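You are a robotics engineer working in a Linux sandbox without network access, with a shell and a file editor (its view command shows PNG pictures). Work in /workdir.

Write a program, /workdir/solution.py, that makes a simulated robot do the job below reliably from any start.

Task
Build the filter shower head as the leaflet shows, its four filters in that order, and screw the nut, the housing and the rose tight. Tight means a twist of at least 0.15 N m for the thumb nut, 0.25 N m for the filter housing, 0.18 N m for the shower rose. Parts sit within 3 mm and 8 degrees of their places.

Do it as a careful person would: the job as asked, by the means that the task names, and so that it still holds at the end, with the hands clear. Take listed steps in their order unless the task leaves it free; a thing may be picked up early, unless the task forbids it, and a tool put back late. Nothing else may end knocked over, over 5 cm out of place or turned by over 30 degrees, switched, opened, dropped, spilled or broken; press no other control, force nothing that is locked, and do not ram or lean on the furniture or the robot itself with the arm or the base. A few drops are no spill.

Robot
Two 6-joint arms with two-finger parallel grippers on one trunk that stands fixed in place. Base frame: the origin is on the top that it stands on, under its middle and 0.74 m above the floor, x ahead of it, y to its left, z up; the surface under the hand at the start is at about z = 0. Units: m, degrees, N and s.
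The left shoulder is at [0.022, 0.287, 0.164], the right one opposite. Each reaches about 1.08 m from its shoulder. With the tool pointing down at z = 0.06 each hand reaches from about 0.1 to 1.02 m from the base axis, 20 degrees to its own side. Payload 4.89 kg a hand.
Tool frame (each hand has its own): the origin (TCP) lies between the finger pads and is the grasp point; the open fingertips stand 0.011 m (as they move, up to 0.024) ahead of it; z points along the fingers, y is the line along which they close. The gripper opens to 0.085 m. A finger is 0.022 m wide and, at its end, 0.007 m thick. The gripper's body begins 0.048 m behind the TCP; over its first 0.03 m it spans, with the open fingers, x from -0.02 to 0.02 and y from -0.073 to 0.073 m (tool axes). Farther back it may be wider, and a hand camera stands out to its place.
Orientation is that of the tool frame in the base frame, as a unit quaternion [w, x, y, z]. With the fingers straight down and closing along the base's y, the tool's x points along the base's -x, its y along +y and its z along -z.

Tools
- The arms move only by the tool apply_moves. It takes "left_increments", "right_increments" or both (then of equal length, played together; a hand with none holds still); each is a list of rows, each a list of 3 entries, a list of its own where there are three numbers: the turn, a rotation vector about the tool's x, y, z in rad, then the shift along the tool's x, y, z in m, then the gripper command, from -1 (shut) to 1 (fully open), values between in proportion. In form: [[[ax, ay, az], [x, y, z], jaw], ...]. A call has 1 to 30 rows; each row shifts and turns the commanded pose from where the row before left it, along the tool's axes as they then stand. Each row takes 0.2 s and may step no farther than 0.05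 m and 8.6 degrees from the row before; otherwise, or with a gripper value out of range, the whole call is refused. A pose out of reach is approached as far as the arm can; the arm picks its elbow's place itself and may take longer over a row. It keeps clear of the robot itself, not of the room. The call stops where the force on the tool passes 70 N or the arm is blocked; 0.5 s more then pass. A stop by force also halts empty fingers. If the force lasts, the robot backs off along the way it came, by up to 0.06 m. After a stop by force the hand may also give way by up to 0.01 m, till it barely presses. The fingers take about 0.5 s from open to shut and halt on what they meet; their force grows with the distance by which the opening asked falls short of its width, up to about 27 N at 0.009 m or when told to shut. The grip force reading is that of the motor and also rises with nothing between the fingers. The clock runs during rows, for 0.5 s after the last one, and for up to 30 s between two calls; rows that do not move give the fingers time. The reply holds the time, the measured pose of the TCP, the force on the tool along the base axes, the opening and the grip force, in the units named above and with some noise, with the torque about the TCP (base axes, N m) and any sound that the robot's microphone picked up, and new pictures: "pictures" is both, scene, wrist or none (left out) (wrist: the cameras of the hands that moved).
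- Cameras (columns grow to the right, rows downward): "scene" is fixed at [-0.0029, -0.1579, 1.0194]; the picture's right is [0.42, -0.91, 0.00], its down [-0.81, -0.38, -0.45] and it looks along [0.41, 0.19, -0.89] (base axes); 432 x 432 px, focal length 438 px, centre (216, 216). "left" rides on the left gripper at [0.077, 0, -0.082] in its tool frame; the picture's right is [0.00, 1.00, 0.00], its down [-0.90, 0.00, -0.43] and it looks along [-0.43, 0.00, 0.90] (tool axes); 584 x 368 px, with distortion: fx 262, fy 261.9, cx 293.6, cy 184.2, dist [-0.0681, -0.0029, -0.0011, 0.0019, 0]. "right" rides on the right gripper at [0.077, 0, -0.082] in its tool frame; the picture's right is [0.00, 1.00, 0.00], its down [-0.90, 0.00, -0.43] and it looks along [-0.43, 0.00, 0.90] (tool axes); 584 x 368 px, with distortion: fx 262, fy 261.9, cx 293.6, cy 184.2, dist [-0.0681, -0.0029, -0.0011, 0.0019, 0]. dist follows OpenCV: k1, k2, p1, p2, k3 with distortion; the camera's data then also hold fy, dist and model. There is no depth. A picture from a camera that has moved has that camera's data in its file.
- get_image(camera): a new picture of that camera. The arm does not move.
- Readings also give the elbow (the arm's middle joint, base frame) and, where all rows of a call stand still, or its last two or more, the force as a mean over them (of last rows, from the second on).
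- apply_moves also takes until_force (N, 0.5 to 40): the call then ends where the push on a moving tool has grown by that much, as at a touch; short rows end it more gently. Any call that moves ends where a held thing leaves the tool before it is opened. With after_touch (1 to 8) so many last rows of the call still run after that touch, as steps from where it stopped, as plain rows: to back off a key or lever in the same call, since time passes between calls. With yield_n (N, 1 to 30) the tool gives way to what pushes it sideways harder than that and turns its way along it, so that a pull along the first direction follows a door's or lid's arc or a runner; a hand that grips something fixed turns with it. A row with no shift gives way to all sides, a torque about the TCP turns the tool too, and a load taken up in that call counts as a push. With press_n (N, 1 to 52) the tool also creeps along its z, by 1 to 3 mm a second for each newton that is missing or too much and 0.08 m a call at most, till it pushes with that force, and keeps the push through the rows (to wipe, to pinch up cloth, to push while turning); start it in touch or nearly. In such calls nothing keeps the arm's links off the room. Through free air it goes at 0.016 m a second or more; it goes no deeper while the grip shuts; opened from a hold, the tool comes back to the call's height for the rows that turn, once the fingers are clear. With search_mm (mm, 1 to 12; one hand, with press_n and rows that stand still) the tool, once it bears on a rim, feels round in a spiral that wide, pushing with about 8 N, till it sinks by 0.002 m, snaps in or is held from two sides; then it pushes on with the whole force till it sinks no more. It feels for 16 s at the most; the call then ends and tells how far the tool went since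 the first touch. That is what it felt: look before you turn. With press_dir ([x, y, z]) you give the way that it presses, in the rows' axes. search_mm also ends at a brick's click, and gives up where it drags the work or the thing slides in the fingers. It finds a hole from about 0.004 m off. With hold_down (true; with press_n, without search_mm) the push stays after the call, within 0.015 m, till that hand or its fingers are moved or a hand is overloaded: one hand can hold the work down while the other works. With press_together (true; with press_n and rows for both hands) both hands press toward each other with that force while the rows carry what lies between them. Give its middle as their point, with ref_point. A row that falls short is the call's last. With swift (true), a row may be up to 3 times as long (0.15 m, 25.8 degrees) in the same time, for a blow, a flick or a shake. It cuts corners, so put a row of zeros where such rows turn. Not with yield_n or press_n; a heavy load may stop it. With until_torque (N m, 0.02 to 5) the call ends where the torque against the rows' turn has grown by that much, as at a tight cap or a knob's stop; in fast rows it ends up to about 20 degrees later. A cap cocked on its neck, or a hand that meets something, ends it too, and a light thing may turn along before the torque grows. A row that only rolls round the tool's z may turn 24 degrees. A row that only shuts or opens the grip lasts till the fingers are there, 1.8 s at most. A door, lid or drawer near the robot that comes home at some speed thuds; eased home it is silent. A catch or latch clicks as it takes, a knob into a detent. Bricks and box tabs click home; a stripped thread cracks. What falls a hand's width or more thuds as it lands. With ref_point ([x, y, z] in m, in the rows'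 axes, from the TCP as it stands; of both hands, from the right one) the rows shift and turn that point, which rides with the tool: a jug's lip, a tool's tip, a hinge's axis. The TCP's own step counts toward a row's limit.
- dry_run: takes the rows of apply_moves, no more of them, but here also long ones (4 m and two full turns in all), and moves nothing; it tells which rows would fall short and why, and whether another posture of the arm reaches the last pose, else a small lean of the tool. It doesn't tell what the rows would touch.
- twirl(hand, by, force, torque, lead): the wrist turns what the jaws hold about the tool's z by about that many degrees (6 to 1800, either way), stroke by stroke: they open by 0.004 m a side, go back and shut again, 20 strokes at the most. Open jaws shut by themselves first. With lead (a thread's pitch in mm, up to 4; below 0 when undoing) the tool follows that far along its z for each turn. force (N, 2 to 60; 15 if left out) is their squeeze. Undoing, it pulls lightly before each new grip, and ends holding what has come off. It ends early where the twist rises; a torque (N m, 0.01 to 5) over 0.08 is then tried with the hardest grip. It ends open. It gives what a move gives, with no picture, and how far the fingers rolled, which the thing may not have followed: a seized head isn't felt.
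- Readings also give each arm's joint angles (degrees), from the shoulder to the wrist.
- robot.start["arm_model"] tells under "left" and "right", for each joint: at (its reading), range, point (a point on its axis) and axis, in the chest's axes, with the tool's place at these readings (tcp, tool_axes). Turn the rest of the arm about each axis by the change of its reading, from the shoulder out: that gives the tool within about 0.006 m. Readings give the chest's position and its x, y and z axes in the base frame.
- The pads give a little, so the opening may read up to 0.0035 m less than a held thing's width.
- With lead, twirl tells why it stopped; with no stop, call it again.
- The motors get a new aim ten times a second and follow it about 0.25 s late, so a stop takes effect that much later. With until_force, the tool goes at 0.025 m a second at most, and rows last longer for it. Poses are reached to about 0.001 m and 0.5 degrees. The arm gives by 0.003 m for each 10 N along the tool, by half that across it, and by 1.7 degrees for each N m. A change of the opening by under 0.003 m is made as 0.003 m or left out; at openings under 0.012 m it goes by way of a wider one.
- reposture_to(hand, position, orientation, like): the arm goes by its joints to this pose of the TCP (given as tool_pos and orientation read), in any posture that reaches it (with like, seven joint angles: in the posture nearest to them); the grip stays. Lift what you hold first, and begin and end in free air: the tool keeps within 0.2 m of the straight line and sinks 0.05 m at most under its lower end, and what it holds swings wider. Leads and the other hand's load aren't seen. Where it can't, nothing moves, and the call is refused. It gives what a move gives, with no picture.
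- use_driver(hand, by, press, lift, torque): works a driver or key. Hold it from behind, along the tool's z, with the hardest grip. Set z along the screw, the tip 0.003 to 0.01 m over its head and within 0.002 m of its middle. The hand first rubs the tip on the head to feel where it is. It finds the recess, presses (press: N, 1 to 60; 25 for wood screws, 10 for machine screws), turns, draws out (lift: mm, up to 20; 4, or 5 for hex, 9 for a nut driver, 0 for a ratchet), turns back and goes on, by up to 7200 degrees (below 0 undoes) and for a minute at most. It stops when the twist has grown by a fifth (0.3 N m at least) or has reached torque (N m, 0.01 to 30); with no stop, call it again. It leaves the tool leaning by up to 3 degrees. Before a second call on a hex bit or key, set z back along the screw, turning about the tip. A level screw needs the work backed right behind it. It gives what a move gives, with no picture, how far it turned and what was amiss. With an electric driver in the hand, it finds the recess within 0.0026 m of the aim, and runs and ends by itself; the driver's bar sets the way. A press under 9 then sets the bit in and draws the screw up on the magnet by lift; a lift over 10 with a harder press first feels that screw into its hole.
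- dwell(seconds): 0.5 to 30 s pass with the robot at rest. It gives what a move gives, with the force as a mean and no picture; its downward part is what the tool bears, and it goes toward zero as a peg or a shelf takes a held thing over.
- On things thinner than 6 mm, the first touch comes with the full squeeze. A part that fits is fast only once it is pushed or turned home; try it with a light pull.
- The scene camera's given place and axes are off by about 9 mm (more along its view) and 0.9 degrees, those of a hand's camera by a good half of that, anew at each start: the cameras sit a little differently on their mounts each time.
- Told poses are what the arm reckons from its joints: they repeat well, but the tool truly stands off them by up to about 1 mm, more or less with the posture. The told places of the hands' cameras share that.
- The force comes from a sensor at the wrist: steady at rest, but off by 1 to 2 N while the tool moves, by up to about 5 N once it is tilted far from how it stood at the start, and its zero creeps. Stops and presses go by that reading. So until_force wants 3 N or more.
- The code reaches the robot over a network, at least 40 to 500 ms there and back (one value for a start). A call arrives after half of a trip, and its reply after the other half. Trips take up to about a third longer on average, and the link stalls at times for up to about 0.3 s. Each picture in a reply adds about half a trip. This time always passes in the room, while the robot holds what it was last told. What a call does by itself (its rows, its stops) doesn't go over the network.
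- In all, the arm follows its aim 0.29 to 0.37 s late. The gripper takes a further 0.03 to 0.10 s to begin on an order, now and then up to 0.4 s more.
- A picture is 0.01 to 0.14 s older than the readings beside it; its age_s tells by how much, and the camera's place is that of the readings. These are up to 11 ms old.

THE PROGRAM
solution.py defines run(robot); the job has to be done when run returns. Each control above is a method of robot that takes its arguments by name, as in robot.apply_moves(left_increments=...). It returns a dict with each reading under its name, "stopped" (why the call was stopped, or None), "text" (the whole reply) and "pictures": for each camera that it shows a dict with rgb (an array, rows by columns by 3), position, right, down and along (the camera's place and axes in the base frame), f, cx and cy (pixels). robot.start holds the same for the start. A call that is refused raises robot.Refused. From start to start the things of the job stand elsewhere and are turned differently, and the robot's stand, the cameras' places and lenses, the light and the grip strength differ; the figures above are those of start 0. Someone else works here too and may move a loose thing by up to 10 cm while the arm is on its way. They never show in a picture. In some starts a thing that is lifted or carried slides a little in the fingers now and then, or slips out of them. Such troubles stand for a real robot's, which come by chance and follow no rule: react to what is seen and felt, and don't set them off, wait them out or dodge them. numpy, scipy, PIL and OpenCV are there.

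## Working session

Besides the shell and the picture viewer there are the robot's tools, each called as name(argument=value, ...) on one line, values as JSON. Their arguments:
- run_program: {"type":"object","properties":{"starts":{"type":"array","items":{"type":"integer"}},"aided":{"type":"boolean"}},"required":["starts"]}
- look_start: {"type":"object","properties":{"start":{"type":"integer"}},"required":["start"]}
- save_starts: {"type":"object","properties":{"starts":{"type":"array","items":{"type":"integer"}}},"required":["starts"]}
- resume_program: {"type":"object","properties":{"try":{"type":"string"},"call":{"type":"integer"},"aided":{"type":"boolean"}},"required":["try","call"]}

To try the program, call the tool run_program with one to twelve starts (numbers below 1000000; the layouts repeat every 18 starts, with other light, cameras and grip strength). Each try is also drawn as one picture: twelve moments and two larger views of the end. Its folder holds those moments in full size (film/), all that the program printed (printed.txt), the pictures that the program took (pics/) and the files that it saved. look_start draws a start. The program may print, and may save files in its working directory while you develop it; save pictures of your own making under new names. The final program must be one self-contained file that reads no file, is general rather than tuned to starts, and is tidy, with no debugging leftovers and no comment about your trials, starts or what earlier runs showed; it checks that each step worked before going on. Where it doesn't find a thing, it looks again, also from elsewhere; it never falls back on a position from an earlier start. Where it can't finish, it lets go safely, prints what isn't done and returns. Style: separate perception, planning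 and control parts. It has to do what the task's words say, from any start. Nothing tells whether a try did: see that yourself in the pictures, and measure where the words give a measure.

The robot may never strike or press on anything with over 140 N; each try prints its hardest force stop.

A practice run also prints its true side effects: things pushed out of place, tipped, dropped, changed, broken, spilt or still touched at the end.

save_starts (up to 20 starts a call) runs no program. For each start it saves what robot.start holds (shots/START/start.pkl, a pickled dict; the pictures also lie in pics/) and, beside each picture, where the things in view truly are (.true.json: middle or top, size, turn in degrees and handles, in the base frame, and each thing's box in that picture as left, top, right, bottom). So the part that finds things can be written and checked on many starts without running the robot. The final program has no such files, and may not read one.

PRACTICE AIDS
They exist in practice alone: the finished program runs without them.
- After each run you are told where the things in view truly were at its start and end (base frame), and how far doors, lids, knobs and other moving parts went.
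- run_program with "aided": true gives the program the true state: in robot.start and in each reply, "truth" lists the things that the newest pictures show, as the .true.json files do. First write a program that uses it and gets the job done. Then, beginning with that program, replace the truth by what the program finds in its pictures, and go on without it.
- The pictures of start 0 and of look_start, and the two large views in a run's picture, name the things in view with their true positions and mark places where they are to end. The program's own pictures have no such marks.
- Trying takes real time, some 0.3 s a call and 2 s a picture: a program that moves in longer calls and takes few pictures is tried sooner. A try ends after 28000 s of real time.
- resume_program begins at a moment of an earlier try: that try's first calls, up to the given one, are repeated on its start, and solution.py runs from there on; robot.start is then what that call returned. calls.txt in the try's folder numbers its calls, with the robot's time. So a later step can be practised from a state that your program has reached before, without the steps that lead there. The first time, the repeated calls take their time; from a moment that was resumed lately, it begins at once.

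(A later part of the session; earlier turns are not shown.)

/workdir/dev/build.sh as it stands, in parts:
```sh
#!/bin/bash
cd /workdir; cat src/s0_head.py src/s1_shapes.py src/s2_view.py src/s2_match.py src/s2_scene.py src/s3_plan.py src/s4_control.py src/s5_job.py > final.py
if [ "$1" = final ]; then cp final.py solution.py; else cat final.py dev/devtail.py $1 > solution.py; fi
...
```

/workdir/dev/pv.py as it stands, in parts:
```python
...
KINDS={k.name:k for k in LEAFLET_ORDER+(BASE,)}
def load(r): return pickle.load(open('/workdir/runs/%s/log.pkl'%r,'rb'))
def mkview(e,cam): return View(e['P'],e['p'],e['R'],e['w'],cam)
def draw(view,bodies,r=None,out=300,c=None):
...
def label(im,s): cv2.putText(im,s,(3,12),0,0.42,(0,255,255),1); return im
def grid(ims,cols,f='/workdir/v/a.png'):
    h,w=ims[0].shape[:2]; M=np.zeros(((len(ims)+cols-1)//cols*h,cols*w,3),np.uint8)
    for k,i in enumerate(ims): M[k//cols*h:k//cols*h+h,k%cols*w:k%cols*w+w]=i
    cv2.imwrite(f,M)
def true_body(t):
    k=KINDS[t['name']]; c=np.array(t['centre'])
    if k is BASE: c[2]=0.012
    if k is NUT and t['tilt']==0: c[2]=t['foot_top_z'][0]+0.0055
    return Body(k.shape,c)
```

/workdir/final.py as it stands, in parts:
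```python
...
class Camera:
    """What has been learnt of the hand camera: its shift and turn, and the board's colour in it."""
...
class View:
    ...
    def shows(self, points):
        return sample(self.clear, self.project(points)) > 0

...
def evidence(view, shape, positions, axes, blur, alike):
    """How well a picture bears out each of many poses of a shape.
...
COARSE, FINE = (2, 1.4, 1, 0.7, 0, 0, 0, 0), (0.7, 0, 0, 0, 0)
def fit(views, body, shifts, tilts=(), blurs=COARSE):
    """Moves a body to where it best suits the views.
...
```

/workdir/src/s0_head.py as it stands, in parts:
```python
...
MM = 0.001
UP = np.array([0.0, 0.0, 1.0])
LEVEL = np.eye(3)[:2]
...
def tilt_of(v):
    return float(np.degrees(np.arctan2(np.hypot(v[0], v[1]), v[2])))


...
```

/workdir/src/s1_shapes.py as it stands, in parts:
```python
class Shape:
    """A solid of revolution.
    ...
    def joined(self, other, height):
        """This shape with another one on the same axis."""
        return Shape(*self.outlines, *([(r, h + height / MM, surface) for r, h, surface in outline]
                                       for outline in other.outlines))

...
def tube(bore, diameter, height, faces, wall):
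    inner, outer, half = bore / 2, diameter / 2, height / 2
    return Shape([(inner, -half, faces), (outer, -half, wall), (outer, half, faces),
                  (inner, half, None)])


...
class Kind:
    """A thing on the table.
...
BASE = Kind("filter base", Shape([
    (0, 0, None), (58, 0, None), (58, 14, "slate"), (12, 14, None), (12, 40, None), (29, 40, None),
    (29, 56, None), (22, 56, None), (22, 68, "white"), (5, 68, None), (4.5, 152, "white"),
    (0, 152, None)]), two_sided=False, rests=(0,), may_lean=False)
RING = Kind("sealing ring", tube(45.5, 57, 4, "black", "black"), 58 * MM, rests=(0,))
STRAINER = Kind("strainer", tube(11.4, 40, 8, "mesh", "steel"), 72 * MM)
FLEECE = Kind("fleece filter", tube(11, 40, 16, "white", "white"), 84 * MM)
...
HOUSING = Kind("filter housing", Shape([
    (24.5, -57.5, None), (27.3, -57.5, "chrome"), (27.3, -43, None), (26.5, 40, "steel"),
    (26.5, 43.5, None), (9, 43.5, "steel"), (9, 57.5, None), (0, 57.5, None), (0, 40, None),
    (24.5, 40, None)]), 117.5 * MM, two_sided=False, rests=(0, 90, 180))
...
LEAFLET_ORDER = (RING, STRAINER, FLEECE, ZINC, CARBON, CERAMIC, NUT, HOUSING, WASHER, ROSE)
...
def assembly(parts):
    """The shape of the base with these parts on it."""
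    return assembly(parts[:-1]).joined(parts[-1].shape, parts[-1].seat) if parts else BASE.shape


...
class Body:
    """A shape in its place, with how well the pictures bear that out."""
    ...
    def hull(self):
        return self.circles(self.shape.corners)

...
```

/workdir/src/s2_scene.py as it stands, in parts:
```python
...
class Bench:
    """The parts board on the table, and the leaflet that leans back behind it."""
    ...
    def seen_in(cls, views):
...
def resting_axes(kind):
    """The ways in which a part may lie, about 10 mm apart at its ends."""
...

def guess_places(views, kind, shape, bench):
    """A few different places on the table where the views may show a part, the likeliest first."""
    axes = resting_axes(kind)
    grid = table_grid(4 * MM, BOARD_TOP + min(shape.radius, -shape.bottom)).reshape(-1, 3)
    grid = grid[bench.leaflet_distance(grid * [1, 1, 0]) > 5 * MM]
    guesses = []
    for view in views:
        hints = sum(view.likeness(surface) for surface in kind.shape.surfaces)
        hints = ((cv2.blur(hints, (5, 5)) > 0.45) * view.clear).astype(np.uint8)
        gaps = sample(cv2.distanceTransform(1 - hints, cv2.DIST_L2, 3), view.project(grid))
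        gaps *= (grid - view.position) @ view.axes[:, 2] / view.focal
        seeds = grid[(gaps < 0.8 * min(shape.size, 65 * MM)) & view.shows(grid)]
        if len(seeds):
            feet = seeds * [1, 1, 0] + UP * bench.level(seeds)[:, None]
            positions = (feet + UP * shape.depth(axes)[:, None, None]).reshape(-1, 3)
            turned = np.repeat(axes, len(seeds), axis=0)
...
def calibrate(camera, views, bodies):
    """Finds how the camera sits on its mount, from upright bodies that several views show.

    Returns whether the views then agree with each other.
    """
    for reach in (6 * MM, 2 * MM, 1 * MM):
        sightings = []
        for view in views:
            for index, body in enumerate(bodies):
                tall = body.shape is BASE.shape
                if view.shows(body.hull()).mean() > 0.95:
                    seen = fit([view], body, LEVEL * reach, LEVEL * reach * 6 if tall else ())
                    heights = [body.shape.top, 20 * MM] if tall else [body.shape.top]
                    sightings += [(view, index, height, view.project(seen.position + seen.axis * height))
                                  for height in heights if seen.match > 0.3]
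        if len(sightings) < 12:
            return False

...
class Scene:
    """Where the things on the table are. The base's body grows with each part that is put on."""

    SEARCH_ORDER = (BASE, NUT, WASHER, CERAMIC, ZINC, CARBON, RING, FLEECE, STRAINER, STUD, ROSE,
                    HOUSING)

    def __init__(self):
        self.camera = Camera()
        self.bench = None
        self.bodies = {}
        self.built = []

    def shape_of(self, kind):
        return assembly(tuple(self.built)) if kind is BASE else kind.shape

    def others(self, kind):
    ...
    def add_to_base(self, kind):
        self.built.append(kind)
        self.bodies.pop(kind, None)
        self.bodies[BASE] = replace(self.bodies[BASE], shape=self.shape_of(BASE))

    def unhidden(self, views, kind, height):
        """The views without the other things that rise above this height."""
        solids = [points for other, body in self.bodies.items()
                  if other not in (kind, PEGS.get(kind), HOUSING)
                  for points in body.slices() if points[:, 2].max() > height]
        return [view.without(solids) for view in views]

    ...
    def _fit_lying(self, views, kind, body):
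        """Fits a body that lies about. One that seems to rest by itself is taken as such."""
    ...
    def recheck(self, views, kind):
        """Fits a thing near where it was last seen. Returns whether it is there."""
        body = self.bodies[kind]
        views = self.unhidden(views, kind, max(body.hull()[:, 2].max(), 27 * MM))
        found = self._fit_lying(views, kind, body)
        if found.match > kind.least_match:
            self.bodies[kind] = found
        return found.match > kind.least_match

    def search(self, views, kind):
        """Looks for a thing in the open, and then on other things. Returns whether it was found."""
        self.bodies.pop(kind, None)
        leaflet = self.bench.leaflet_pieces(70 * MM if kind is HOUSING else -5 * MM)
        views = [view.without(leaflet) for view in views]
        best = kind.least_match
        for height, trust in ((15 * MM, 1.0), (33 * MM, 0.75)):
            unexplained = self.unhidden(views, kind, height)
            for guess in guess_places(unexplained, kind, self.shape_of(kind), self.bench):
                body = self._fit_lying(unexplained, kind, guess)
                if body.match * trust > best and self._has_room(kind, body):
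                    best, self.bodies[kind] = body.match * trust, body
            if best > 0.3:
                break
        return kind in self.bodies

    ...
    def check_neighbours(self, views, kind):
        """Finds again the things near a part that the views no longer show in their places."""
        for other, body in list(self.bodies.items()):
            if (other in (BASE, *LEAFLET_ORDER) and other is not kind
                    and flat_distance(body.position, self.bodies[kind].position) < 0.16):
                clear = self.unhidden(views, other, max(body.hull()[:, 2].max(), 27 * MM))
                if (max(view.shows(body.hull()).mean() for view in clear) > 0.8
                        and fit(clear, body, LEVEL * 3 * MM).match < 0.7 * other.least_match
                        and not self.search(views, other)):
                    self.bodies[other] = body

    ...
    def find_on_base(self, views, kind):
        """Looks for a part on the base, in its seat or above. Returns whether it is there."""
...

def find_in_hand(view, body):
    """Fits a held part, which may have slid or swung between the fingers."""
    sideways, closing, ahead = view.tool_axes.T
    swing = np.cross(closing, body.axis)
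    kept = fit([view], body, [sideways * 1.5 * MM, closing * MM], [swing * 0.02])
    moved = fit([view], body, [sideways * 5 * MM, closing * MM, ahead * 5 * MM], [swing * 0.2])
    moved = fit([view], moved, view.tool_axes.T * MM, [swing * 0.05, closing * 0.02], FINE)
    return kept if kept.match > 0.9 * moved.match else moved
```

```bash
cd /workdir && for d in runs/02[6-9]*; do echo "=== $d"; cut -c1-300 $d/printed.txt | head -12; done | head -110; sed -n '/^def run/,$p' runs/029_start111/solution.py | cut -c1-220
```

```text
=== runs/026_start165
  ! it left the fingers
11.25
 50
 (-1,0,-9 z24 y-90 t3 w55.7 g12.5 F0,-0,0)
 (-1,0,-9 z24 y-90 t2 w55.7 g13.2 F0,-0,0)
 (-1,0,-10 z25 y-90 t3 w55.7 g12.4 F0,-0,-0)
 (-1,0,-11 z25 y-90 t3 w55.2 g11.1 F0,-0,-0)
 (0,0,-12 z25 y-90 t2 w56.0 g13.3 F0,-0,-1)
 (0,0,-14 z25 y-90 t2 w52.1 g4.6 F-1,-3,3)
 it left the fingers
11.25
 55.3
=== runs/027_start165
(1,0,-10 z43 y-90 t0 w55.7 g1.0 F0,-0,-1)
0.05 (0,0,-10 z43 y-90 t0 w55.7 g1.5 F1,-0,0)
0.1 (0,0,-10 z43 y-90 t0 w55.7 g1.0 F1,-0,0)
0.2 (0,0,-30 z23 y-90 t0 w54.9 g0.1 F0,-0,0)
(20,-65,-30 z23 y-90 t0 w54.9 g0.0 F1,-1,-0)
51.4 (20,-65,-30 z23 y-90 t0 w52.1 g0.1 F1,-1,-0)
51.4 (20,-65,-30 z23 y-90 t0 w52.1 g0.1 F1,-1,-0)
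48 (20,-65,-30 z23 y-90 t0 w47.9 g0.0 F1,-1,0)
48 (20,-65,-30 z23 y-90 t0 w47.9 g0.1 F1,-1,0)
44 (20,-65,-30 z23 y-90 t0 w44.0 g0.0 F1,-1,-0)
44 (20,-65,-30 z23 y-90 t0 w44.0 g0.0 F1,-1,-0)
=== runs/028_start165
(0,0,-10 z43 y-90 t0 w55.7 g1.3 F1,-1,-0)
51.4 (0,0,-39 z14 y-90 t0 w51.5 g0.1 F1,-1,-0)
51.4 (0,0,-39 z14 y-90 t0 w51.5 g0.0 F1,-1,-0)
in 0.027 (0,1,-23 z14 y-90 t0 w27.2 g0.1 F0,0,1)
in up (0,1,-23 z24 y-90 t0 w27.2 g0.1 F1,-0,-0)
in shaken (0,0,-23 z24 y-90 t0 w27.2 g0.1 F1,-0,0)
in waited (0,0,-23 z24 y-90 t0 w27.2 g0.1 F1,-0,0)
in 0.03 (0,1,-23 z14 y-90 t0 w29.7 g0.2 F0,-0,0)
in up (-1,0,-23 z24 y-90 t0 w29.7 g0.1 F1,-0,-1)
in shaken (0,0,-23 z23 y-91 t0 w29.7 g0.0 F0,0,0)
in waited (0,0,-23 z23 y-91 t0 w29.7 g0.1 F0,0,0)
in 0.035 (-1,1,-22 z15 y-91 t0 w36.1 g0.0 F0,-0,-0)
=== runs/029_start111
55.6:56.1/0.0 55.2:55.8/1.4 (0,0,-14 z27 y-90 t1 w55.1 g0.1 F0,-0,-0) [-30, 140, 23] t0
55.6:55.8/0.8 (-1,0,-9 z32 y-90 t0 w55.8 g1.1 F0,-0,-1) (3,-7,-27 z14 y-90 t0 w55.1 g0.0 F0,-1,0) [-47, 194, 14] t0
over (0,1,-22 z177 y-89 t0 w30.3 g0.0 F0,0,0)
False (-1,0,-22 z97 y-89 t0 w30.3 g0.1 F0,0,1)
off 0.0 [0, 0, 77] t15
[0, 0, 77] t15
False
(-6,7,-9 z77 y-92 t14 w57.1 g1.1 F2,0,-0)
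[-1, 3, 70] t0
=== runs/029_start129
55.6:56.0/0.1 55.2:55.6/1.8 (1,0,-10 z32 y-90 t0 w55.6 g0.9 F0,0,-1) (9,-5,-28 z14 y113 t180 w55.2 g0.1 F0,-0,-1) [-41, 197, 14] t180
over (1,0,-22 z177 y113 t179 w30.8 g0.0 F-1,1,-0)
False (1,0,-22 z97 y113 t179 w30.8 g0.1 F-0,0,0)
off 0.0007 [1, 0, 70] t180
[1, 0, 70] t180
=== runs/029_start147
55.6:56.2/0.1 55.2:55.4/1.9 (0,0,-11 z31 y-90 t0 w55.4 g1.2 F-1,-1,-1) (5,-4,-28 z14 y-90 t0 w54.7 g0.0 F-1,-0,-0) [-44, 198, 14] t0
over (0,0,-22 z177 y-90 t0 w31.3 g0.1 F-1,0,-0)
False (0,0,-22 z97 y-90 t0 w31.3 g0.1 F-1,-1,0)
off 0.0012 [0, 3, 77] t16
[0, 3, 77] t15
False
(-8,10,-9 z77 y-99 t14 w56.9 g2.9 F2,1,-0)
[-3, 6, 70] t0
=== runs/029_start165
55.6:56.0/0.0 55.2:55.7/0.5 54.8:55.7/2.3 (0,0,-13 z29 y-90 t0 w55.2 g1.4 F0,-0,-1) (5,-7,-28 z14 y-90 t0 w54.9 g0.1 F0,-1,-0) [-45, 195, 14] t0
over (-1,1,-21 z179 y-88 t1 w30.8 g0.1 F0,0,-0)
False (0,0,-21 z99 y-88 t1 w30.8 g0.0 F0,-0,0)
off 0.0018000000000000002 [-1, 3, 70] t0
[-1, 3, 70] t0
=== runs/029_start183
55.6:56.2/0.1 55.2:55.8/1.2 (0,0,-16 z26 y-90 t0 w55.8 g1.0 F0,-0,-0) [-30, 139, 23] t0
55.6:55.8/0.4 55.2:55.8/0.0 54.8:55.8/1.9 (0,0,-14 z28 y-90 t0 w55.4 g0.9 F0,-0,-0) [-31, 139, 23] t0
55.6:56.2/0.0 55.2:55.8/0.9 (0,0,-10 z32 y-90 t1 w55.8 g1.3 F-0,-0,-0) (2,-11,-27 z14 y-90 t0 w55.4 g0.0 F0,0,0) [-49, 190, 14] t0
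over (0,0,-22 z178 y-90 t0 w30.8 g0.1 F1,0,0)
False (0,0,-22 z98 y-90 t0 w30.8 g0.1 F-0,-0,0)
off 0.0025 [2, 1, 77] t14
[2, 1, 77] t14
False
(-4,6,-17 z70 y-90 t0 w57.3 g0.4 F-1,-2,2)
[0, 0, 70] t0
=== runs/029_start201
55.6:55.9/0.0 55.2:55.5/1.4 (0,1,-15 z26 y-90 t0 w55.9 g2.0 F0,0,0) [-30, 141, 23] t0
55.6:55.5/0.1 55.2:55.5/0.0 54.8:55.5/1.7 (0,0,-12 z30 y-90 t0 w55.1 g1.5 F1,0,0) (7,-11,-27 z14 y-91 t0 w54.7 g0.0 F0,-0,1) [-43, 192, 14] t0
over (0,0,-22 z178 y-92 t1 w31.2 g0.0 F0,0,1)
False (0,0,-22 z99 y-92 t1 w31.2 g0.0 F0,0,1)
off 0.0035 [1, 2, 77] t14
[1, 2, 77] t14
False
(-4,6,-17 z70 y-89 t0 w56.6 g0.8 F1,3,1)
[0, 0, 70] t0
def run(robot):
    k=(int(os.getcwd().split('start')[-1])-111)//18
    x=X(robot); A=x.A; n='sealing ring'; T=x.T; st=lambda: Y.st(x,n)
    def goto(g,w):
        A.move(A.aim.at_height(max(0.06,A.aim.position[2]))); A.grip(w); A.move(g.at_height(A.aim.position[2]),g.raised(0.012)); A.settle(g.raised(0.01))
        if A.feel([0,0,-0.01],4): print('touch'); A._follow([A.aim.raised(0.001)])
    def rb():
        t=x.snap('r').get(n); return t and '%s t%d'%(((np.array(t['centre'])-x.B)*1000).round().astype(int).tolist(),t['tilt'])
    try:
        for i in range(3):
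            c=np.array(T[n]['centre'])
            if c[2]<0.0155: break
            g=Pose(np.array([c[0],c[1],0.0132+fingertip(0.0562)]),11.25); goto(g,0.064); o=[]
            for cmd in (55.6,55.2,54.8,54.4,54):
                A.grip(cmd*MM); A.rest(3); o.append('%.1f:%.1f/%.1f'%(cmd,A.opening*1000,A.squeeze))
                if A.squeeze>0.6: break
                A.grip(0.061)
            x.tr(A.move,g.raised(0.009),speed=0.01); o.append(st())
            s=g.shifted([-0.02,0.062,0])
            if T[n]['centre'][2]>0.028:
                x.tr(A.move,s.raised(0.009),speed=0.04); o.append(st()); x.tr(A.feel,[0,0,-0.008])
            x.tr(A.grip,0.064); A.move(A.aim.raised(0.03)); print(*o,rb())
        c=np.array(T[n]['centre']); g=Pose(np.array([c[0],c[1],0.0126+fingertip(0.027)]))
        goto(g,0.016); A.grip(0.031); x.tr(A.move,g.raised(0.01),speed=0.02)
        off=[0,0.7,1.2,1.8,2.5,3.5][k%6]*MM; d=direction(40)
        p=Pose(x.B+d*off+UP*0.119)
        x.tr(A.move,g.at_height(0.2),p.at_height(0.2)); print('over',st()); A.settle(p.at_height(0.195)); print(A.feel([0,0,-0.076],4,3*MM),st())
        x.tr(A.grip,0.020); print('off',off,rb()); A.move(p.at_height(0.21)); print(rb())
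        for yaw in (-50,40):
            if T[n]['centre'][2]<0.0712 : break
            h=Pose(x.B+UP*0.076,yaw,35).backed(0.013)
            A.grip(0.075); A.move(h.at_height(0.21),h.raised(0.03)); x.snap('pre'); print(A.feel([0,0,-0.03],4,3*MM)); A.grip(0.0565); print(st()); A.grip(0.075); print(rb()); A.move(h.at_height(0.21))
    finally: x.save()
```

```bash
cd /workdir && cat > dev/t11.py <<'E'
exec(open('/workdir/dev/pv.py').read())
L=load('031_start126'); cam=Camera(); mkview(L[1],cam); cam.mount=L[-1]['mount']
ims=[]
for i in (26,28,43,48,53,66,71,72,81):
    e=L[i]; v=mkview(e,cam); built=tuple(KINDS[n] for n in e['built'])
    b=Body(assembly(built),e['bodies']['filter base'][0])
    f=fit([v],b,LEVEL*4*MM)
    ims+=[label(draw(v,[f],out=400,c=b.position+UP*0.08,r=0.11),'L%d %.2f'%(i,f.match))]
    ev=evidence(v,f.shape,f.position[None],f.axis[None],0,True)[:,:,0]
    print(i,'edges',ev[0],{s:(x[0]/max(x[1],1e-6)).round(2) for s,x in zip(f.shape.surfaces,ev[1:])})
grid(ims,3)
E
python3 dev/t11.py
```

```text
26 edges [0.39 0.93] {'slate': np.float64(0.92), 'white': np.float64(0.57)}
28 edges [0.44 0.93] {'slate': np.float64(0.92), 'white': np.float64(0.82)}
43 edges [0.41 0.97] {'black': np.float64(0.59), 'slate': np.float64(0.97), 'white': np.float64(0.07)}
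48 edges [0.4 1. ] {'black': np.float64(0.54), 'mesh': np.float64(0.35), 'slate': np.float64(0.93), 'steel': np.float64(0.0), 'white': np.float64(0.35)}
53 edges [0.45 1.  ] {'black': np.float64(0.69), 'mesh': np.float64(0.0), 'slate': np.float64(0.94), 'steel': np.float64(0.0), 'white': np.float64(0.1)}
66 edges [0.42 1.  ] {'black': np.float64(0.32), 'mesh': np.float64(0.0), 'slate': np.float64(0.95), 'steel': np.float64(0.0), 'white': np.float64(0.3), 'yellow': np.float64(0.72)}
71 edges [0.41 1.  ] {'black': np.float64(0.67), 'mesh': np.float64(0.0), 'orange': np.float64(0.67), 'slate': np.float64(0.97), 'steel': np.float64(0.0), 'white': np.float64(0.06), 'yellow': np.float64(0.82)}
72 edges [0.45 1.  ] {'black': np.float64(0.55), 'mesh': np.float64(0.0), 'orange': np.float64(0.49), 'slate': np.float64(0.99), 'steel': np.float64(0.0), 'white': np.float64(0.34), 'yellow': np.float64(0.73)}
81 edges [0.32 1.  ] {'black': np.float64(0.57), 'blue': np.float64(0.14), 'mesh': np.float64(0.0), 'orange': np.float64(0.31), 'slate': np.float64(0.96), 'steel': np.float64(0.0), 'white': np.float64(0.0), 'yellow': np.float64(0.14)}
```

View /workdir/v/a.png

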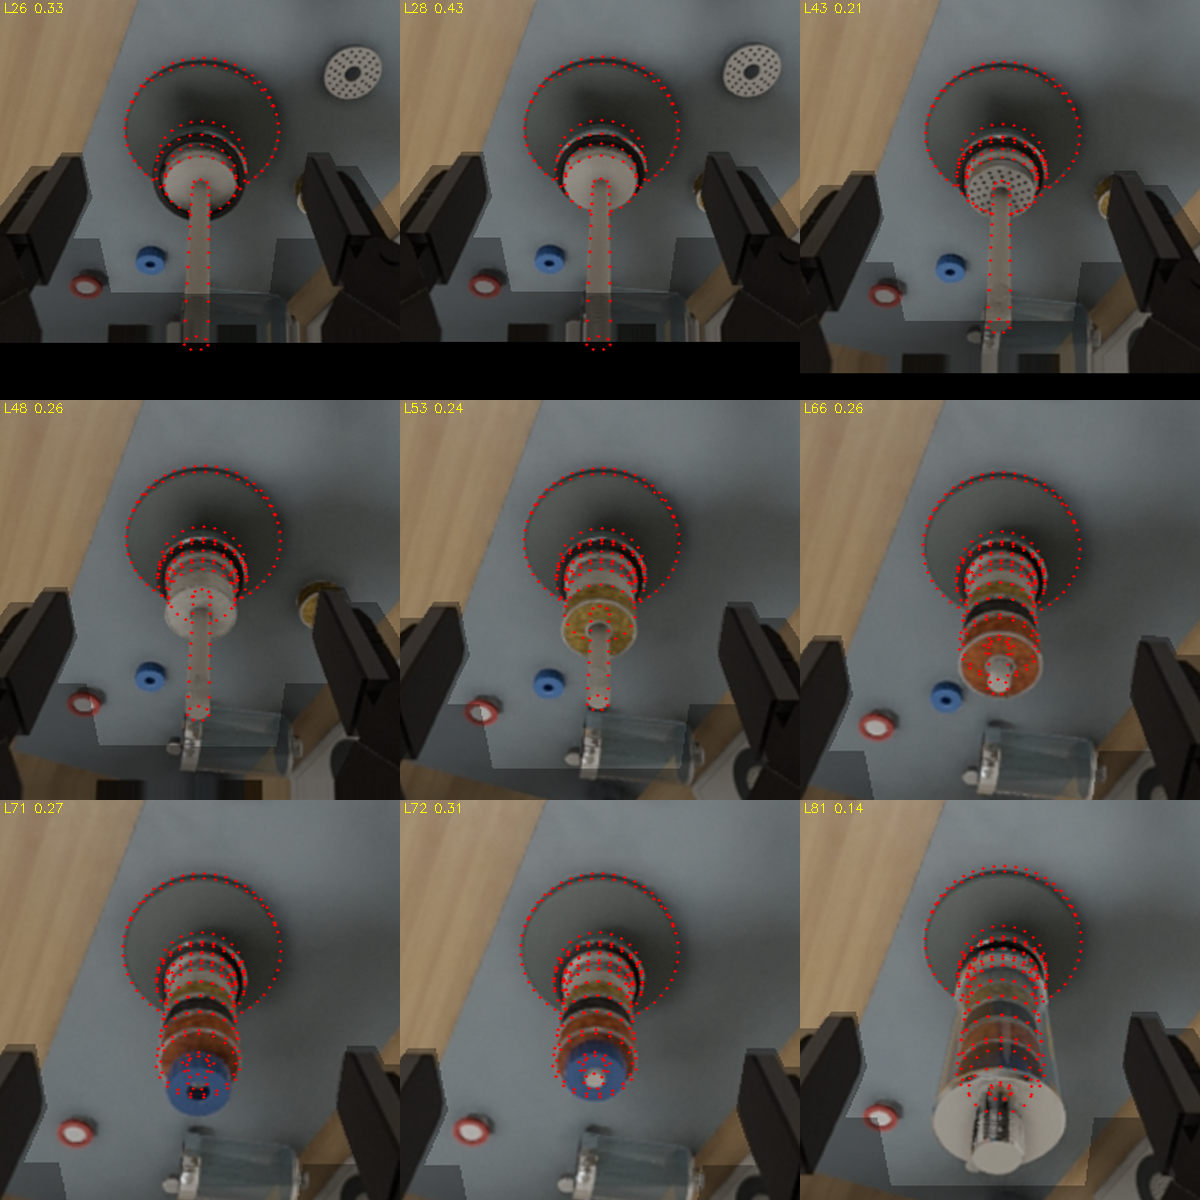

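```bash
cd /workdir && ls shots | tr '\n' ' '; ls shots/1 shots/1/pics; python3 - <<'E'
import cv2,glob,numpy as np,json
ims=[]
for s in sorted(int(p.split('/')[-1]) for p in glob.glob('shots/*'))[:24]:
    f=glob.glob('shots/%d/pics/*left.png'%s)[0]; g=glob.glob('shots/%d/pics/*right.png'%s)[0]
    ims.append((s,cv2.imread(f),cv2.imread(g)))
cv2.imwrite('v/a.png',np.vstack([np.hstack([i[1],i[2]]) for i in ims[:2]]))
E
```

```text
0 1 10 11 12 13 14 15 16 17 2 3 4 5 6 7 8 9 shots/1:
pics
start.pkl

shots/1/pics:
000_left.json
000_left.png
000_left.true.json
000_right.json
000_right.png
000_right.true.json
000_scene.json
000_scene.png
000_scene.true.json
```

View /workdir/v/a.png

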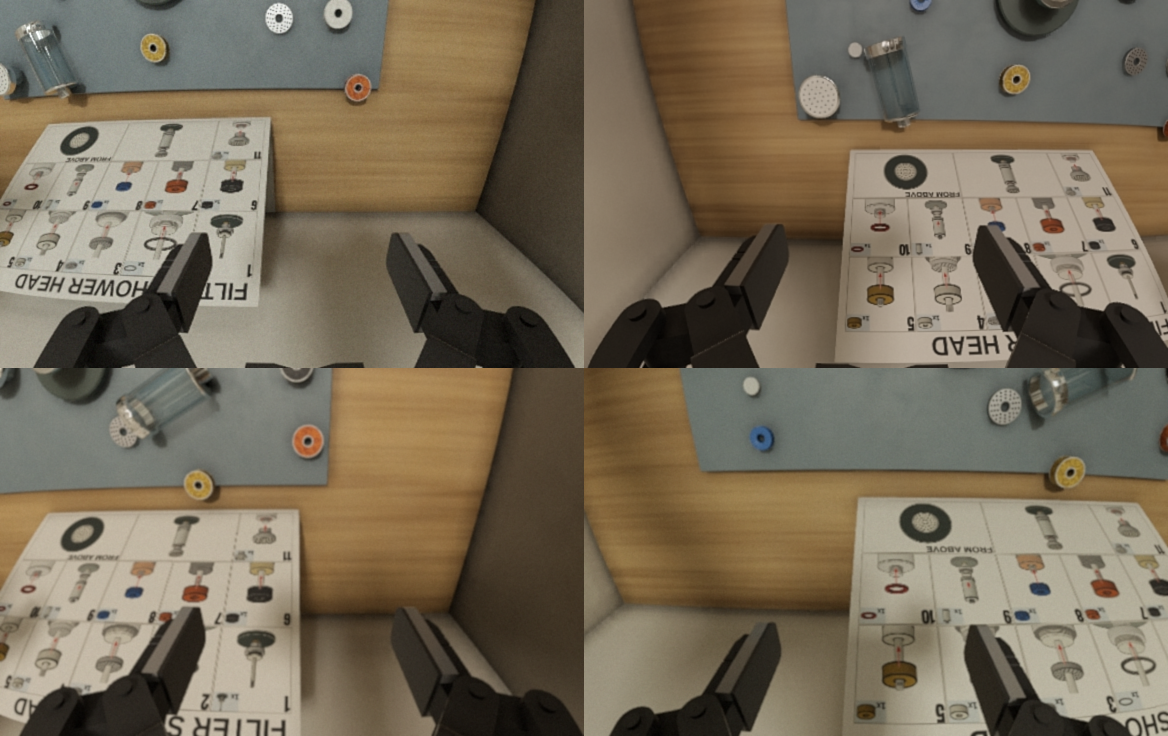

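```bash
cd /workdir && python3 - <<'E'
import cv2,glob,numpy as np,json
ims=[]
for s in range(18):
    t=[]
    for side,x0,x1 in (('right',250,584),):
        im=cv2.imread(glob.glob('shots/%d/pics/*%s.png'%(s,side))[0])[100:368,x0:x1]
        t.append(cv2.resize(cv2.rotate(im,cv2.ROTATE_180),(260,208),interpolation=cv2.INTER_AREA))
    im=np.hstack(t); cv2.putText(im,str(s),(3,200),0,0.5,(0,255,255),1); ims.append(im)
cv2.imwrite('v/a.png',np.vstack([np.hstack(ims[i:i+6]) for i in range(0,18,6)]))
E
```

```text
(no output)
```

View /workdir/v/a.png

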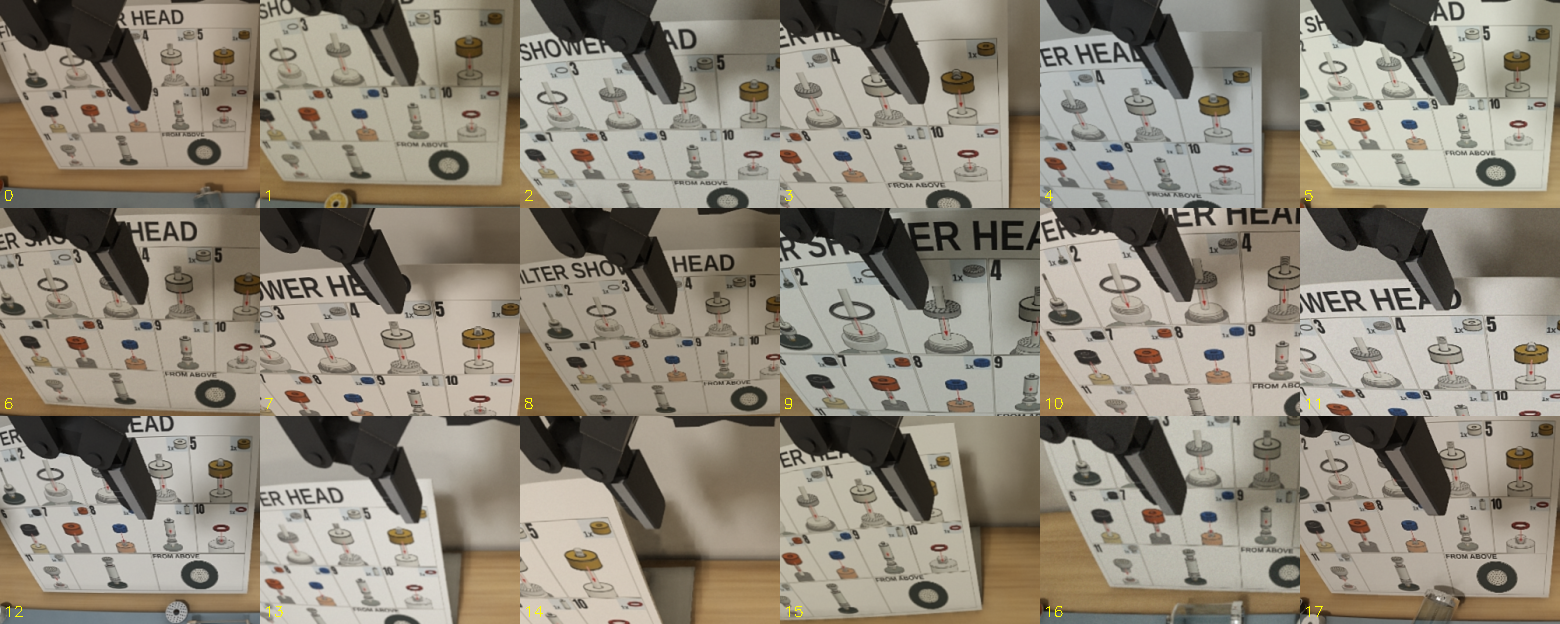

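```bash
cd /workdir && python3 - <<'E'
import re
def sub(f,a,b,n=1):
    s=open(f).read(); assert s.count(a)>=1,(f,a); assert n==0 or s.count(a)==n,(f,a,s.count(a)); open(f,'w').write(s.replace(a,b))
f='src/s1_shapes.py'
sub(f,'''    (29, 56, None), (22, 56, None), (22, 68, "white"), (5, 68, None), (4.5, 152, "white"),
    (0, 152, None)]), two_sided=False, rests=(0,), may_lean=False)
RING = Kind("sealing ring", tube(45.5, 57, 4, "black", "black"), 58 * MM, rests=(0,))
STRAINER = Kind("strainer", tube(11.4, 40, 8, "mesh", "steel"), 72 * MM)''','''    (29, 56, None), (0, 56, None)]), two_sided=False, rests=(0,), may_lean=False)
POST = Shape([(0, 56, None), (22, 56, None), (22, 68, "white"), (5, 68, None), (4.5, 152, "white"),
              (0, 152, None)])
RING = Kind("sealing ring", tube(45.2, 56.6, 4, "black", "black"), 58 * MM, rests=(0,))
STRAINER = Kind("strainer", tube(11.4, 39.7, 8, "mesh", "steel"), 72 * MM)''')
sub(f,'''    """The shape of the base with these parts on it."""
    return assembly(parts[:-1]).joined(parts[-1].shape, parts[-1].seat) if parts else BASE.shape''','''    """The shape of the base with its post and these parts on it."""
    if not parts:
        return BASE.shape.joined(POST, 0.0)
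    return assembly(parts[:-1]).joined(parts[-1].shape, parts[-1].seat)''')
f='src/s2_scene.py'
sub(f,'def guess_places(views, kind, shape, bench):','def guess_places(views, kind, bench):')
sub(f,'    axes = resting_axes(kind)\n','    shape, axes = kind.shape, resting_axes(kind)\n')
sub(f,'for surface in kind.shape.surfaces)','for surface in shape.surfaces)')
sub(f,'tall = body.shape is BASE.shape','tall = body.shape is assembly(())')
sub(f,'''    """Where the things on the table are. The base's body grows with each part that is put on."""''','''    """Where the things on the table are.

    The base is found by its foot, but its body holds the post and all that is built in.
    """''')
sub(f,'''    def shape_of(self, kind):
        return assembly(tuple(self.built)) if kind is BASE else kind.shape
''','''    def keep(self, kind, body):
        self.bodies[kind] = replace(body, shape=assembly(tuple(self.built))) if kind is BASE else body
''')
sub(f,'self.bodies[BASE] = replace(self.bodies[BASE], shape=self.shape_of(BASE))','self.keep(BASE, self.bodies[BASE])')
sub(f,'''        body = self.bodies[kind]
        views = self.unhidden(views, kind, max(body.hull()[:, 2].max(), 27 * MM))
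        found = self._fit_lying(views, kind, body)
        if found.match > kind.least_match:
            self.bodies[kind] = found
        return found.match > kind.least_match
''','''        body = replace(self.bodies[kind], shape=kind.shape)
        views = self.unhidden(views, kind, max(body.hull()[:, 2].max(), 27 * MM))
        found = self._fit_lying(views, kind, body)
        if found.match > kind.least_match:
            self.keep(kind, found)
        return found.match > kind.least_match

    def measure_base(self, view):
        """Fits the whole of the base, which tells best where its top is."""
        self.keep(BASE, fit([view], self.bodies[BASE], LEVEL * 1.5 * MM))
''')
sub(f,'guess_places(unexplained, kind, self.shape_of(kind), self.bench)','guess_places(unexplained, kind, self.bench)')
sub(f,'''                    best, self.bodies[kind] = body.match * trust, body
''','''                    best = body.match * trust
                    self.keep(kind, body)
''')
sub(f,'''                clear = self.unhidden(views, other, max(body.hull()[:, 2].max(), 27 * MM))
                if (max(view.shows(body.hull()).mean() for view in clear) > 0.8
                        and fit(clear, body, LEVEL * 3 * MM).match < 0.7 * other.least_match
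                        and not self.search(views, other)):
                    self.bodies[other] = body''','''                body = replace(body, shape=other.shape)
                clear = self.unhidden(views, other, max(body.hull()[:, 2].max(), 27 * MM))
                if (max(view.shows(body.hull()).mean() for view in clear) > 0.8
                        and fit(clear, body, LEVEL * 3 * MM).match < 0.7 * other.least_match
                        and not self.search(views, other)):
                    self.keep(other, body)''')
s=open(f).read(); i=s.index('def find_in_hand')
open(f,'w').write(s[:i]+'''def find_in_hand(view, body):
    """Fits a held part. It counts as slid or swung only where that suits the view clearly better."""
    sideways, closing, ahead = view.tool_axes.T
    swing = np.cross(closing, body.axis)
    leeway = [sideways * 5 * MM, closing * MM, ahead * 5 * MM]
    kept = fit([view], body, [sideways * MM, closing * MM])
    slid = fit([view], fit([view], body, leeway), view.tool_axes.T * MM, (), FINE)
    swung = fit([view], fit([view], body, leeway, [swing * 0.2]), view.tool_axes.T * MM,
                [swing * 0.05, closing * 0.02], FINE)
    return max((kept, 1.0), (slid, 0.88), (swung, 0.76), key=lambda pair: pair[0].match * pair[1])[0]
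''')
E
cat > dev/t11.py <<'E'
exec(open('/workdir/dev/pv.py').read())
L=load('031_start126'); cam=Camera(); mkview(L[1],cam); cam.mount=L[-1]['mount']
def mkscene(e):
    s=Scene(); s.camera=cam; s.bench=B; s.built=[KINDS[n] for n in e['built']]
    for n,(p,a,m) in e['bodies'].items():
        if n in KINDS: s.keep(KINDS[n],Body(KINDS[n].shape,p,a,m))
    return s
B=Bench.seen_in([mkview(L[i],cam) for i in range(3)])
f=lambda b: b and '%s t%.0f m%.2f'%((b.position*1000).round(1),tilt_of(b.axis),b.match)
for i in (26,28,43,48,53,59,66,71,72,81):
    e=L[i]; v=mkview(e,cam); s=mkscene(e); k=LEAFLET_ORDER[len(s.built)]
    s.bodies.pop(k,None); s.recheck([v],BASE); s.find_on_base([v],k); print(i,k.name,'base',f(s.bodies[BASE]),'part',f(s.bodies.get(k)),e['truth'][k.name]['centre'],end=' ')
    s.add_to_base(k); k=LEAFLET_ORDER[len(s.built)]; s.find_on_base([v],k); print('NEXT',f(s.bodies.get(k)))
for i in (82,83,84):
    e=L[i]; v=mkview(e,cam); s=mkscene(L[81]); s.search([v],BASE); print(i,f(s.bodies.get(BASE)))
for i,e in enumerate(L[:82]):
    if e['hold'] and e['hold'][0] in e['truth']:
        v=mkview(e,cam); n=e['hold'][0]; t=true_body(e['truth'][n]); 
        if e['tag']!='pick': continue
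        b=find_in_hand(v,Body(t.shape,e['p']+e['R']@e['hold'][1],e['R']@e['hold'][2])); print(i,n,((b.position-t.position)@v.tool_axes*1000),f(b))
E
python3 dev/t11.py; cat dev/t7.sh; sed -n 1,60p dev/t7.py
```

```text
26 sealing ring base [324.2 -59.8  12. ] t0 m0.36 part [321.2 -53.5  79.9] t14 m0.43 [0.323, -0.057, 0.077] NEXT None
28 sealing ring base [324.4 -60.4  12. ] t0 m0.38 part [324.4 -59.7  67.3] t0 m0.21 [0.325, -0.06, 0.07] NEXT None
43 strainer base [324.2 -60.2  12. ] t0 m0.41 part [323.5 -58.6  83.2] t0 m0.34 [0.324, -0.059, 0.084] NEXT None
48 fleece filter base [324.3 -60.4  12. ] t0 m0.39 part [324.3 -60.5  95.5] t0 m0.27 [0.325, -0.06, 0.096] NEXT None
53 zinc filter base [323.9 -60.4  12. ] t0 m0.39 part [323.5 -60.2 110.2] t0 m0.42 [0.324, -0.059, 0.112] NEXT None
59 carbon filter base [323.5 -61.1  12. ] t0 m0.41 part [323.4 -60.4 125.8] t0 m0.31 [0.324, -0.06, 0.128] NEXT None
66 ceramic filter base [324.  -60.1  12. ] t0 m0.42 part [324.2 -59.2 143. ] t0 m0.44 [0.325, -0.06, 0.144] NEXT None
71 thumb nut base [323.6 -60.3  12. ] t0 m0.41 part [324.  -60.  165.3] t0 m0.64 [0.324, -0.06, 0.166] NEXT None
72 thumb nut base [322.2 -62.1  12. ] t0 m0.42 part [322.8 -61.5 156.3] t0 m0.64 [0.323, -0.061, 0.157] NEXT None
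81 filter housing base [322.3 -62.1  12. ] t0 m0.40 part None [0.323, -0.061, 0.135] NEXT None
82 [321.5 -58.6  12. ] t0 m0.45
83 [322.7 -59.7  12. ] t0 m0.22
84 [321.3 -62.8  12. ] t0 m0.40
12 sealing ring [-1.69 -0.17  9.89] [296.6  79.5  20.1] t6 m0.40
17 sealing ring [ 1.97  1.06 -0.37] [292.3  81.4  23.4] t0 m0.46
21 sealing ring [ 1.42 -0.69  1.14] [293.4  81.2  32.9] t0 m0.39
24 sealing ring [2.17 0.78 0.2 ] [358.  122.2  25.8] t0 m0.34
31 strainer [ 1.61 -0.15  0.1 ] [400.4  30.2  27.9] t0 m0.65
40 strainer [0.39 0.08 0.6 ] [419.6   1.2  27.4] t0 m0.57
46 fleece filter [0.66 0.54 0.1 ] [398.5 204.7  30.9] t0 m0.43
51 zinc filter [0.48 1.13 0.4 ] [439.  -71.3  31.6] t0 m0.49
56 carbon filter [ 1.14 -0.49  0.5 ] [293.8 208.7  31.5] t0 m0.58
63 ceramic filter [1.05 0.14 0.15] [500.9 242.9  31.9] t1 m0.63
69 thumb nut [ 0.92  0.62 -0.2 ] [ 341.2 -216.2   28.7] t0 m0.51
75 filter housing [0.42 0.66 2.25] [ 444.4 -235.8   49.3] t90 m0.36
78 filter housing [-0.27  0.72  2.83] [ 414.5 -232.4   48.2] t90 m0.25
cd /workdir; export OMP_NUM_THREADS=1; rm -f v/a?.png; python3 dev/t7.py $1 0 4 > /tmp/o1 & python3 dev/t7.py $1 4 8 > /tmp/o2; wait; cat /tmp/o1 /tmp/o2
python3 -c "
import cv2,glob,numpy as np
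cv2.imwrite('v/a.png',np.vstack([cv2.imread(f) for f in sorted(glob.glob('v/a?.png'))]))"
exec(open('/workdir/dev/pv.py').read())
cal=pickle.load(open('/workdir/dev/cal2.pkl','rb'))
tag=sys.argv[1]; ims=[]
for r in RUNS[int(sys.argv[2]):int(sys.argv[3])]:
    l=load(r); S=Scene(); S.camera.mount=cal[r][0]; mkview(l[1],S.camera)
    E=[e for e in l if e['tag']==tag]; V=[mkview(e,S.camera) for e in E]; T={}
    if not E: continue
    for e in E: T.update(e['truth'])
    S.bench=Bench.seen_in(V); o=[]
    for k in S.SEARCH_ORDER:
        t0=time.time(); t=T.get(k.name); C=[]
        f=S._has_room
        def spy(k,b,f=f): C.append((b,f(k,b))); return C[-1][1]
        S._has_room=spy; object.__setattr__(k,'least_match',0.1); ok=S.search(V,k); del S._has_room
        if not ok: o.append('%s none(%s) %s'%(k.name[:8],t and t['tilt'],[(c.position.round(3),round(c.match,2),S._gap(k,c)) for c,_ in C[:2]])); continue
        b=S.bodies[k]; ref=true_body(t).position if t else b.position
        wrong=[c.match for c,room in C if room and np.linalg.norm(c.position-ref)>0.015]
        err=np.linalg.norm(b.position-ref)*1000; tl=tilt_of(b.axis); tt=t['tilt'] if t else 0
        if k.two_sided: tl=min(tl,180-tl); tt=min(tt,180-tt)
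        bad=err>7 or abs(tl-tt)>10 or (not t and k.name in KINDS)
        o.append('%s %.2f/%.2f%s%s'%(k.name.replace('filter','').replace('shower','').strip()[:5],b.match,max(wrong+[0]),' BAD(e%.0f t%.0f/%d)'%(err,tl,tt) if bad else '',' %.0fs'%(time.time()-t0) if time.time()-t0>2 else ''))
        if bad or b.match<0.25:
            v=max(V,key=lambda v:v.shows(b.hull()).mean()-np.linalg.norm(v.position-b.position)); ims.append(label(draw(v,[b],out=250),r[-3:]+o[-1]))
        W=[c for c,room in C if room and np.linalg.norm(c.position-ref)>0.015 and c.match>0.24 and c is not b]
        if W:
            c=max(W,key=lambda c:c.match); v=max(V,key=lambda v:v.shows(c.hull()).mean()-np.linalg.norm(v.position-c.position)); ims.append(label(draw(v,[c],out=250),'2nd '+r[-3:]+o[-1]))
        if b.match<0.2: del S.bodies[k]
        elif k in PEGS and b.lowest>0.018: S.bodies[PEGS[k]]=Body(PEGS[k].shape,b.position*[1,1,0]+UP*0.018)
    print(r[-3:],'|'.join(o))
if ims: grid(ims[:15],5,'/workdir/v/a%s.png'%sys.argv[2])
```

```bash
cd /workdir && cat > dev/t12.py <<'E'
exec(open('/workdir/dev/t11.py').read().split("for i in (26")[0])
ims=[]
def show(i,k,pos,r,ax=UP):
    e=L[i]; v=mkview(e,cam); b=Body(k.shape,np.array(pos)/1000,ax); b=fit([v],b,LEVEL*0.7*MM)
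    ev=evidence(v,b.shape,b.position[None],b.axis[None],0,True)[:,:,0]
    print(i,k.name,f(b),'edges',ev[0],{s:(x[0]/max(x[1],1e-6)).round(2).item() for s,x in zip(b.shape.surfaces,ev[1:])})
    ims.append(label(draw(v,[],out=400,c=b.position,r=r),'L%d'%i)); ims.append(label(draw(v,[b],out=400,r=r),'%.2f'%b.match))
show(28,RING,[324.4,-60.2,70],0.04)
show(81,HOUSING,[322.3,-61.5,135.5],0.075)
show(83,BASE,[322.3,-61.5,12],0.085)
show(48,FLEECE,[324.3,-60.4,96],0.04)
grid(ims,4)
E
python3 dev/t12.py
```

```text
28 sealing ring [323.5 -60.3  70. ] t0 m0.19 edges [0.33 1.  ] {'black': 0.43}
81 filter housing [322.5 -60.4 135.5] t0 m0.18 edges [0.47 1.  ] {'chrome': 0.0, 'steel': 0.0}
83 filter base [322.7 -59.9  12. ] t0 m0.21 edges [0.3 1. ] {'slate': 0.63}
48 fleece filter [324.2 -60.2  96. ] t0 m0.27 edges [0.47 1.  ] {'white': 0.45}
```

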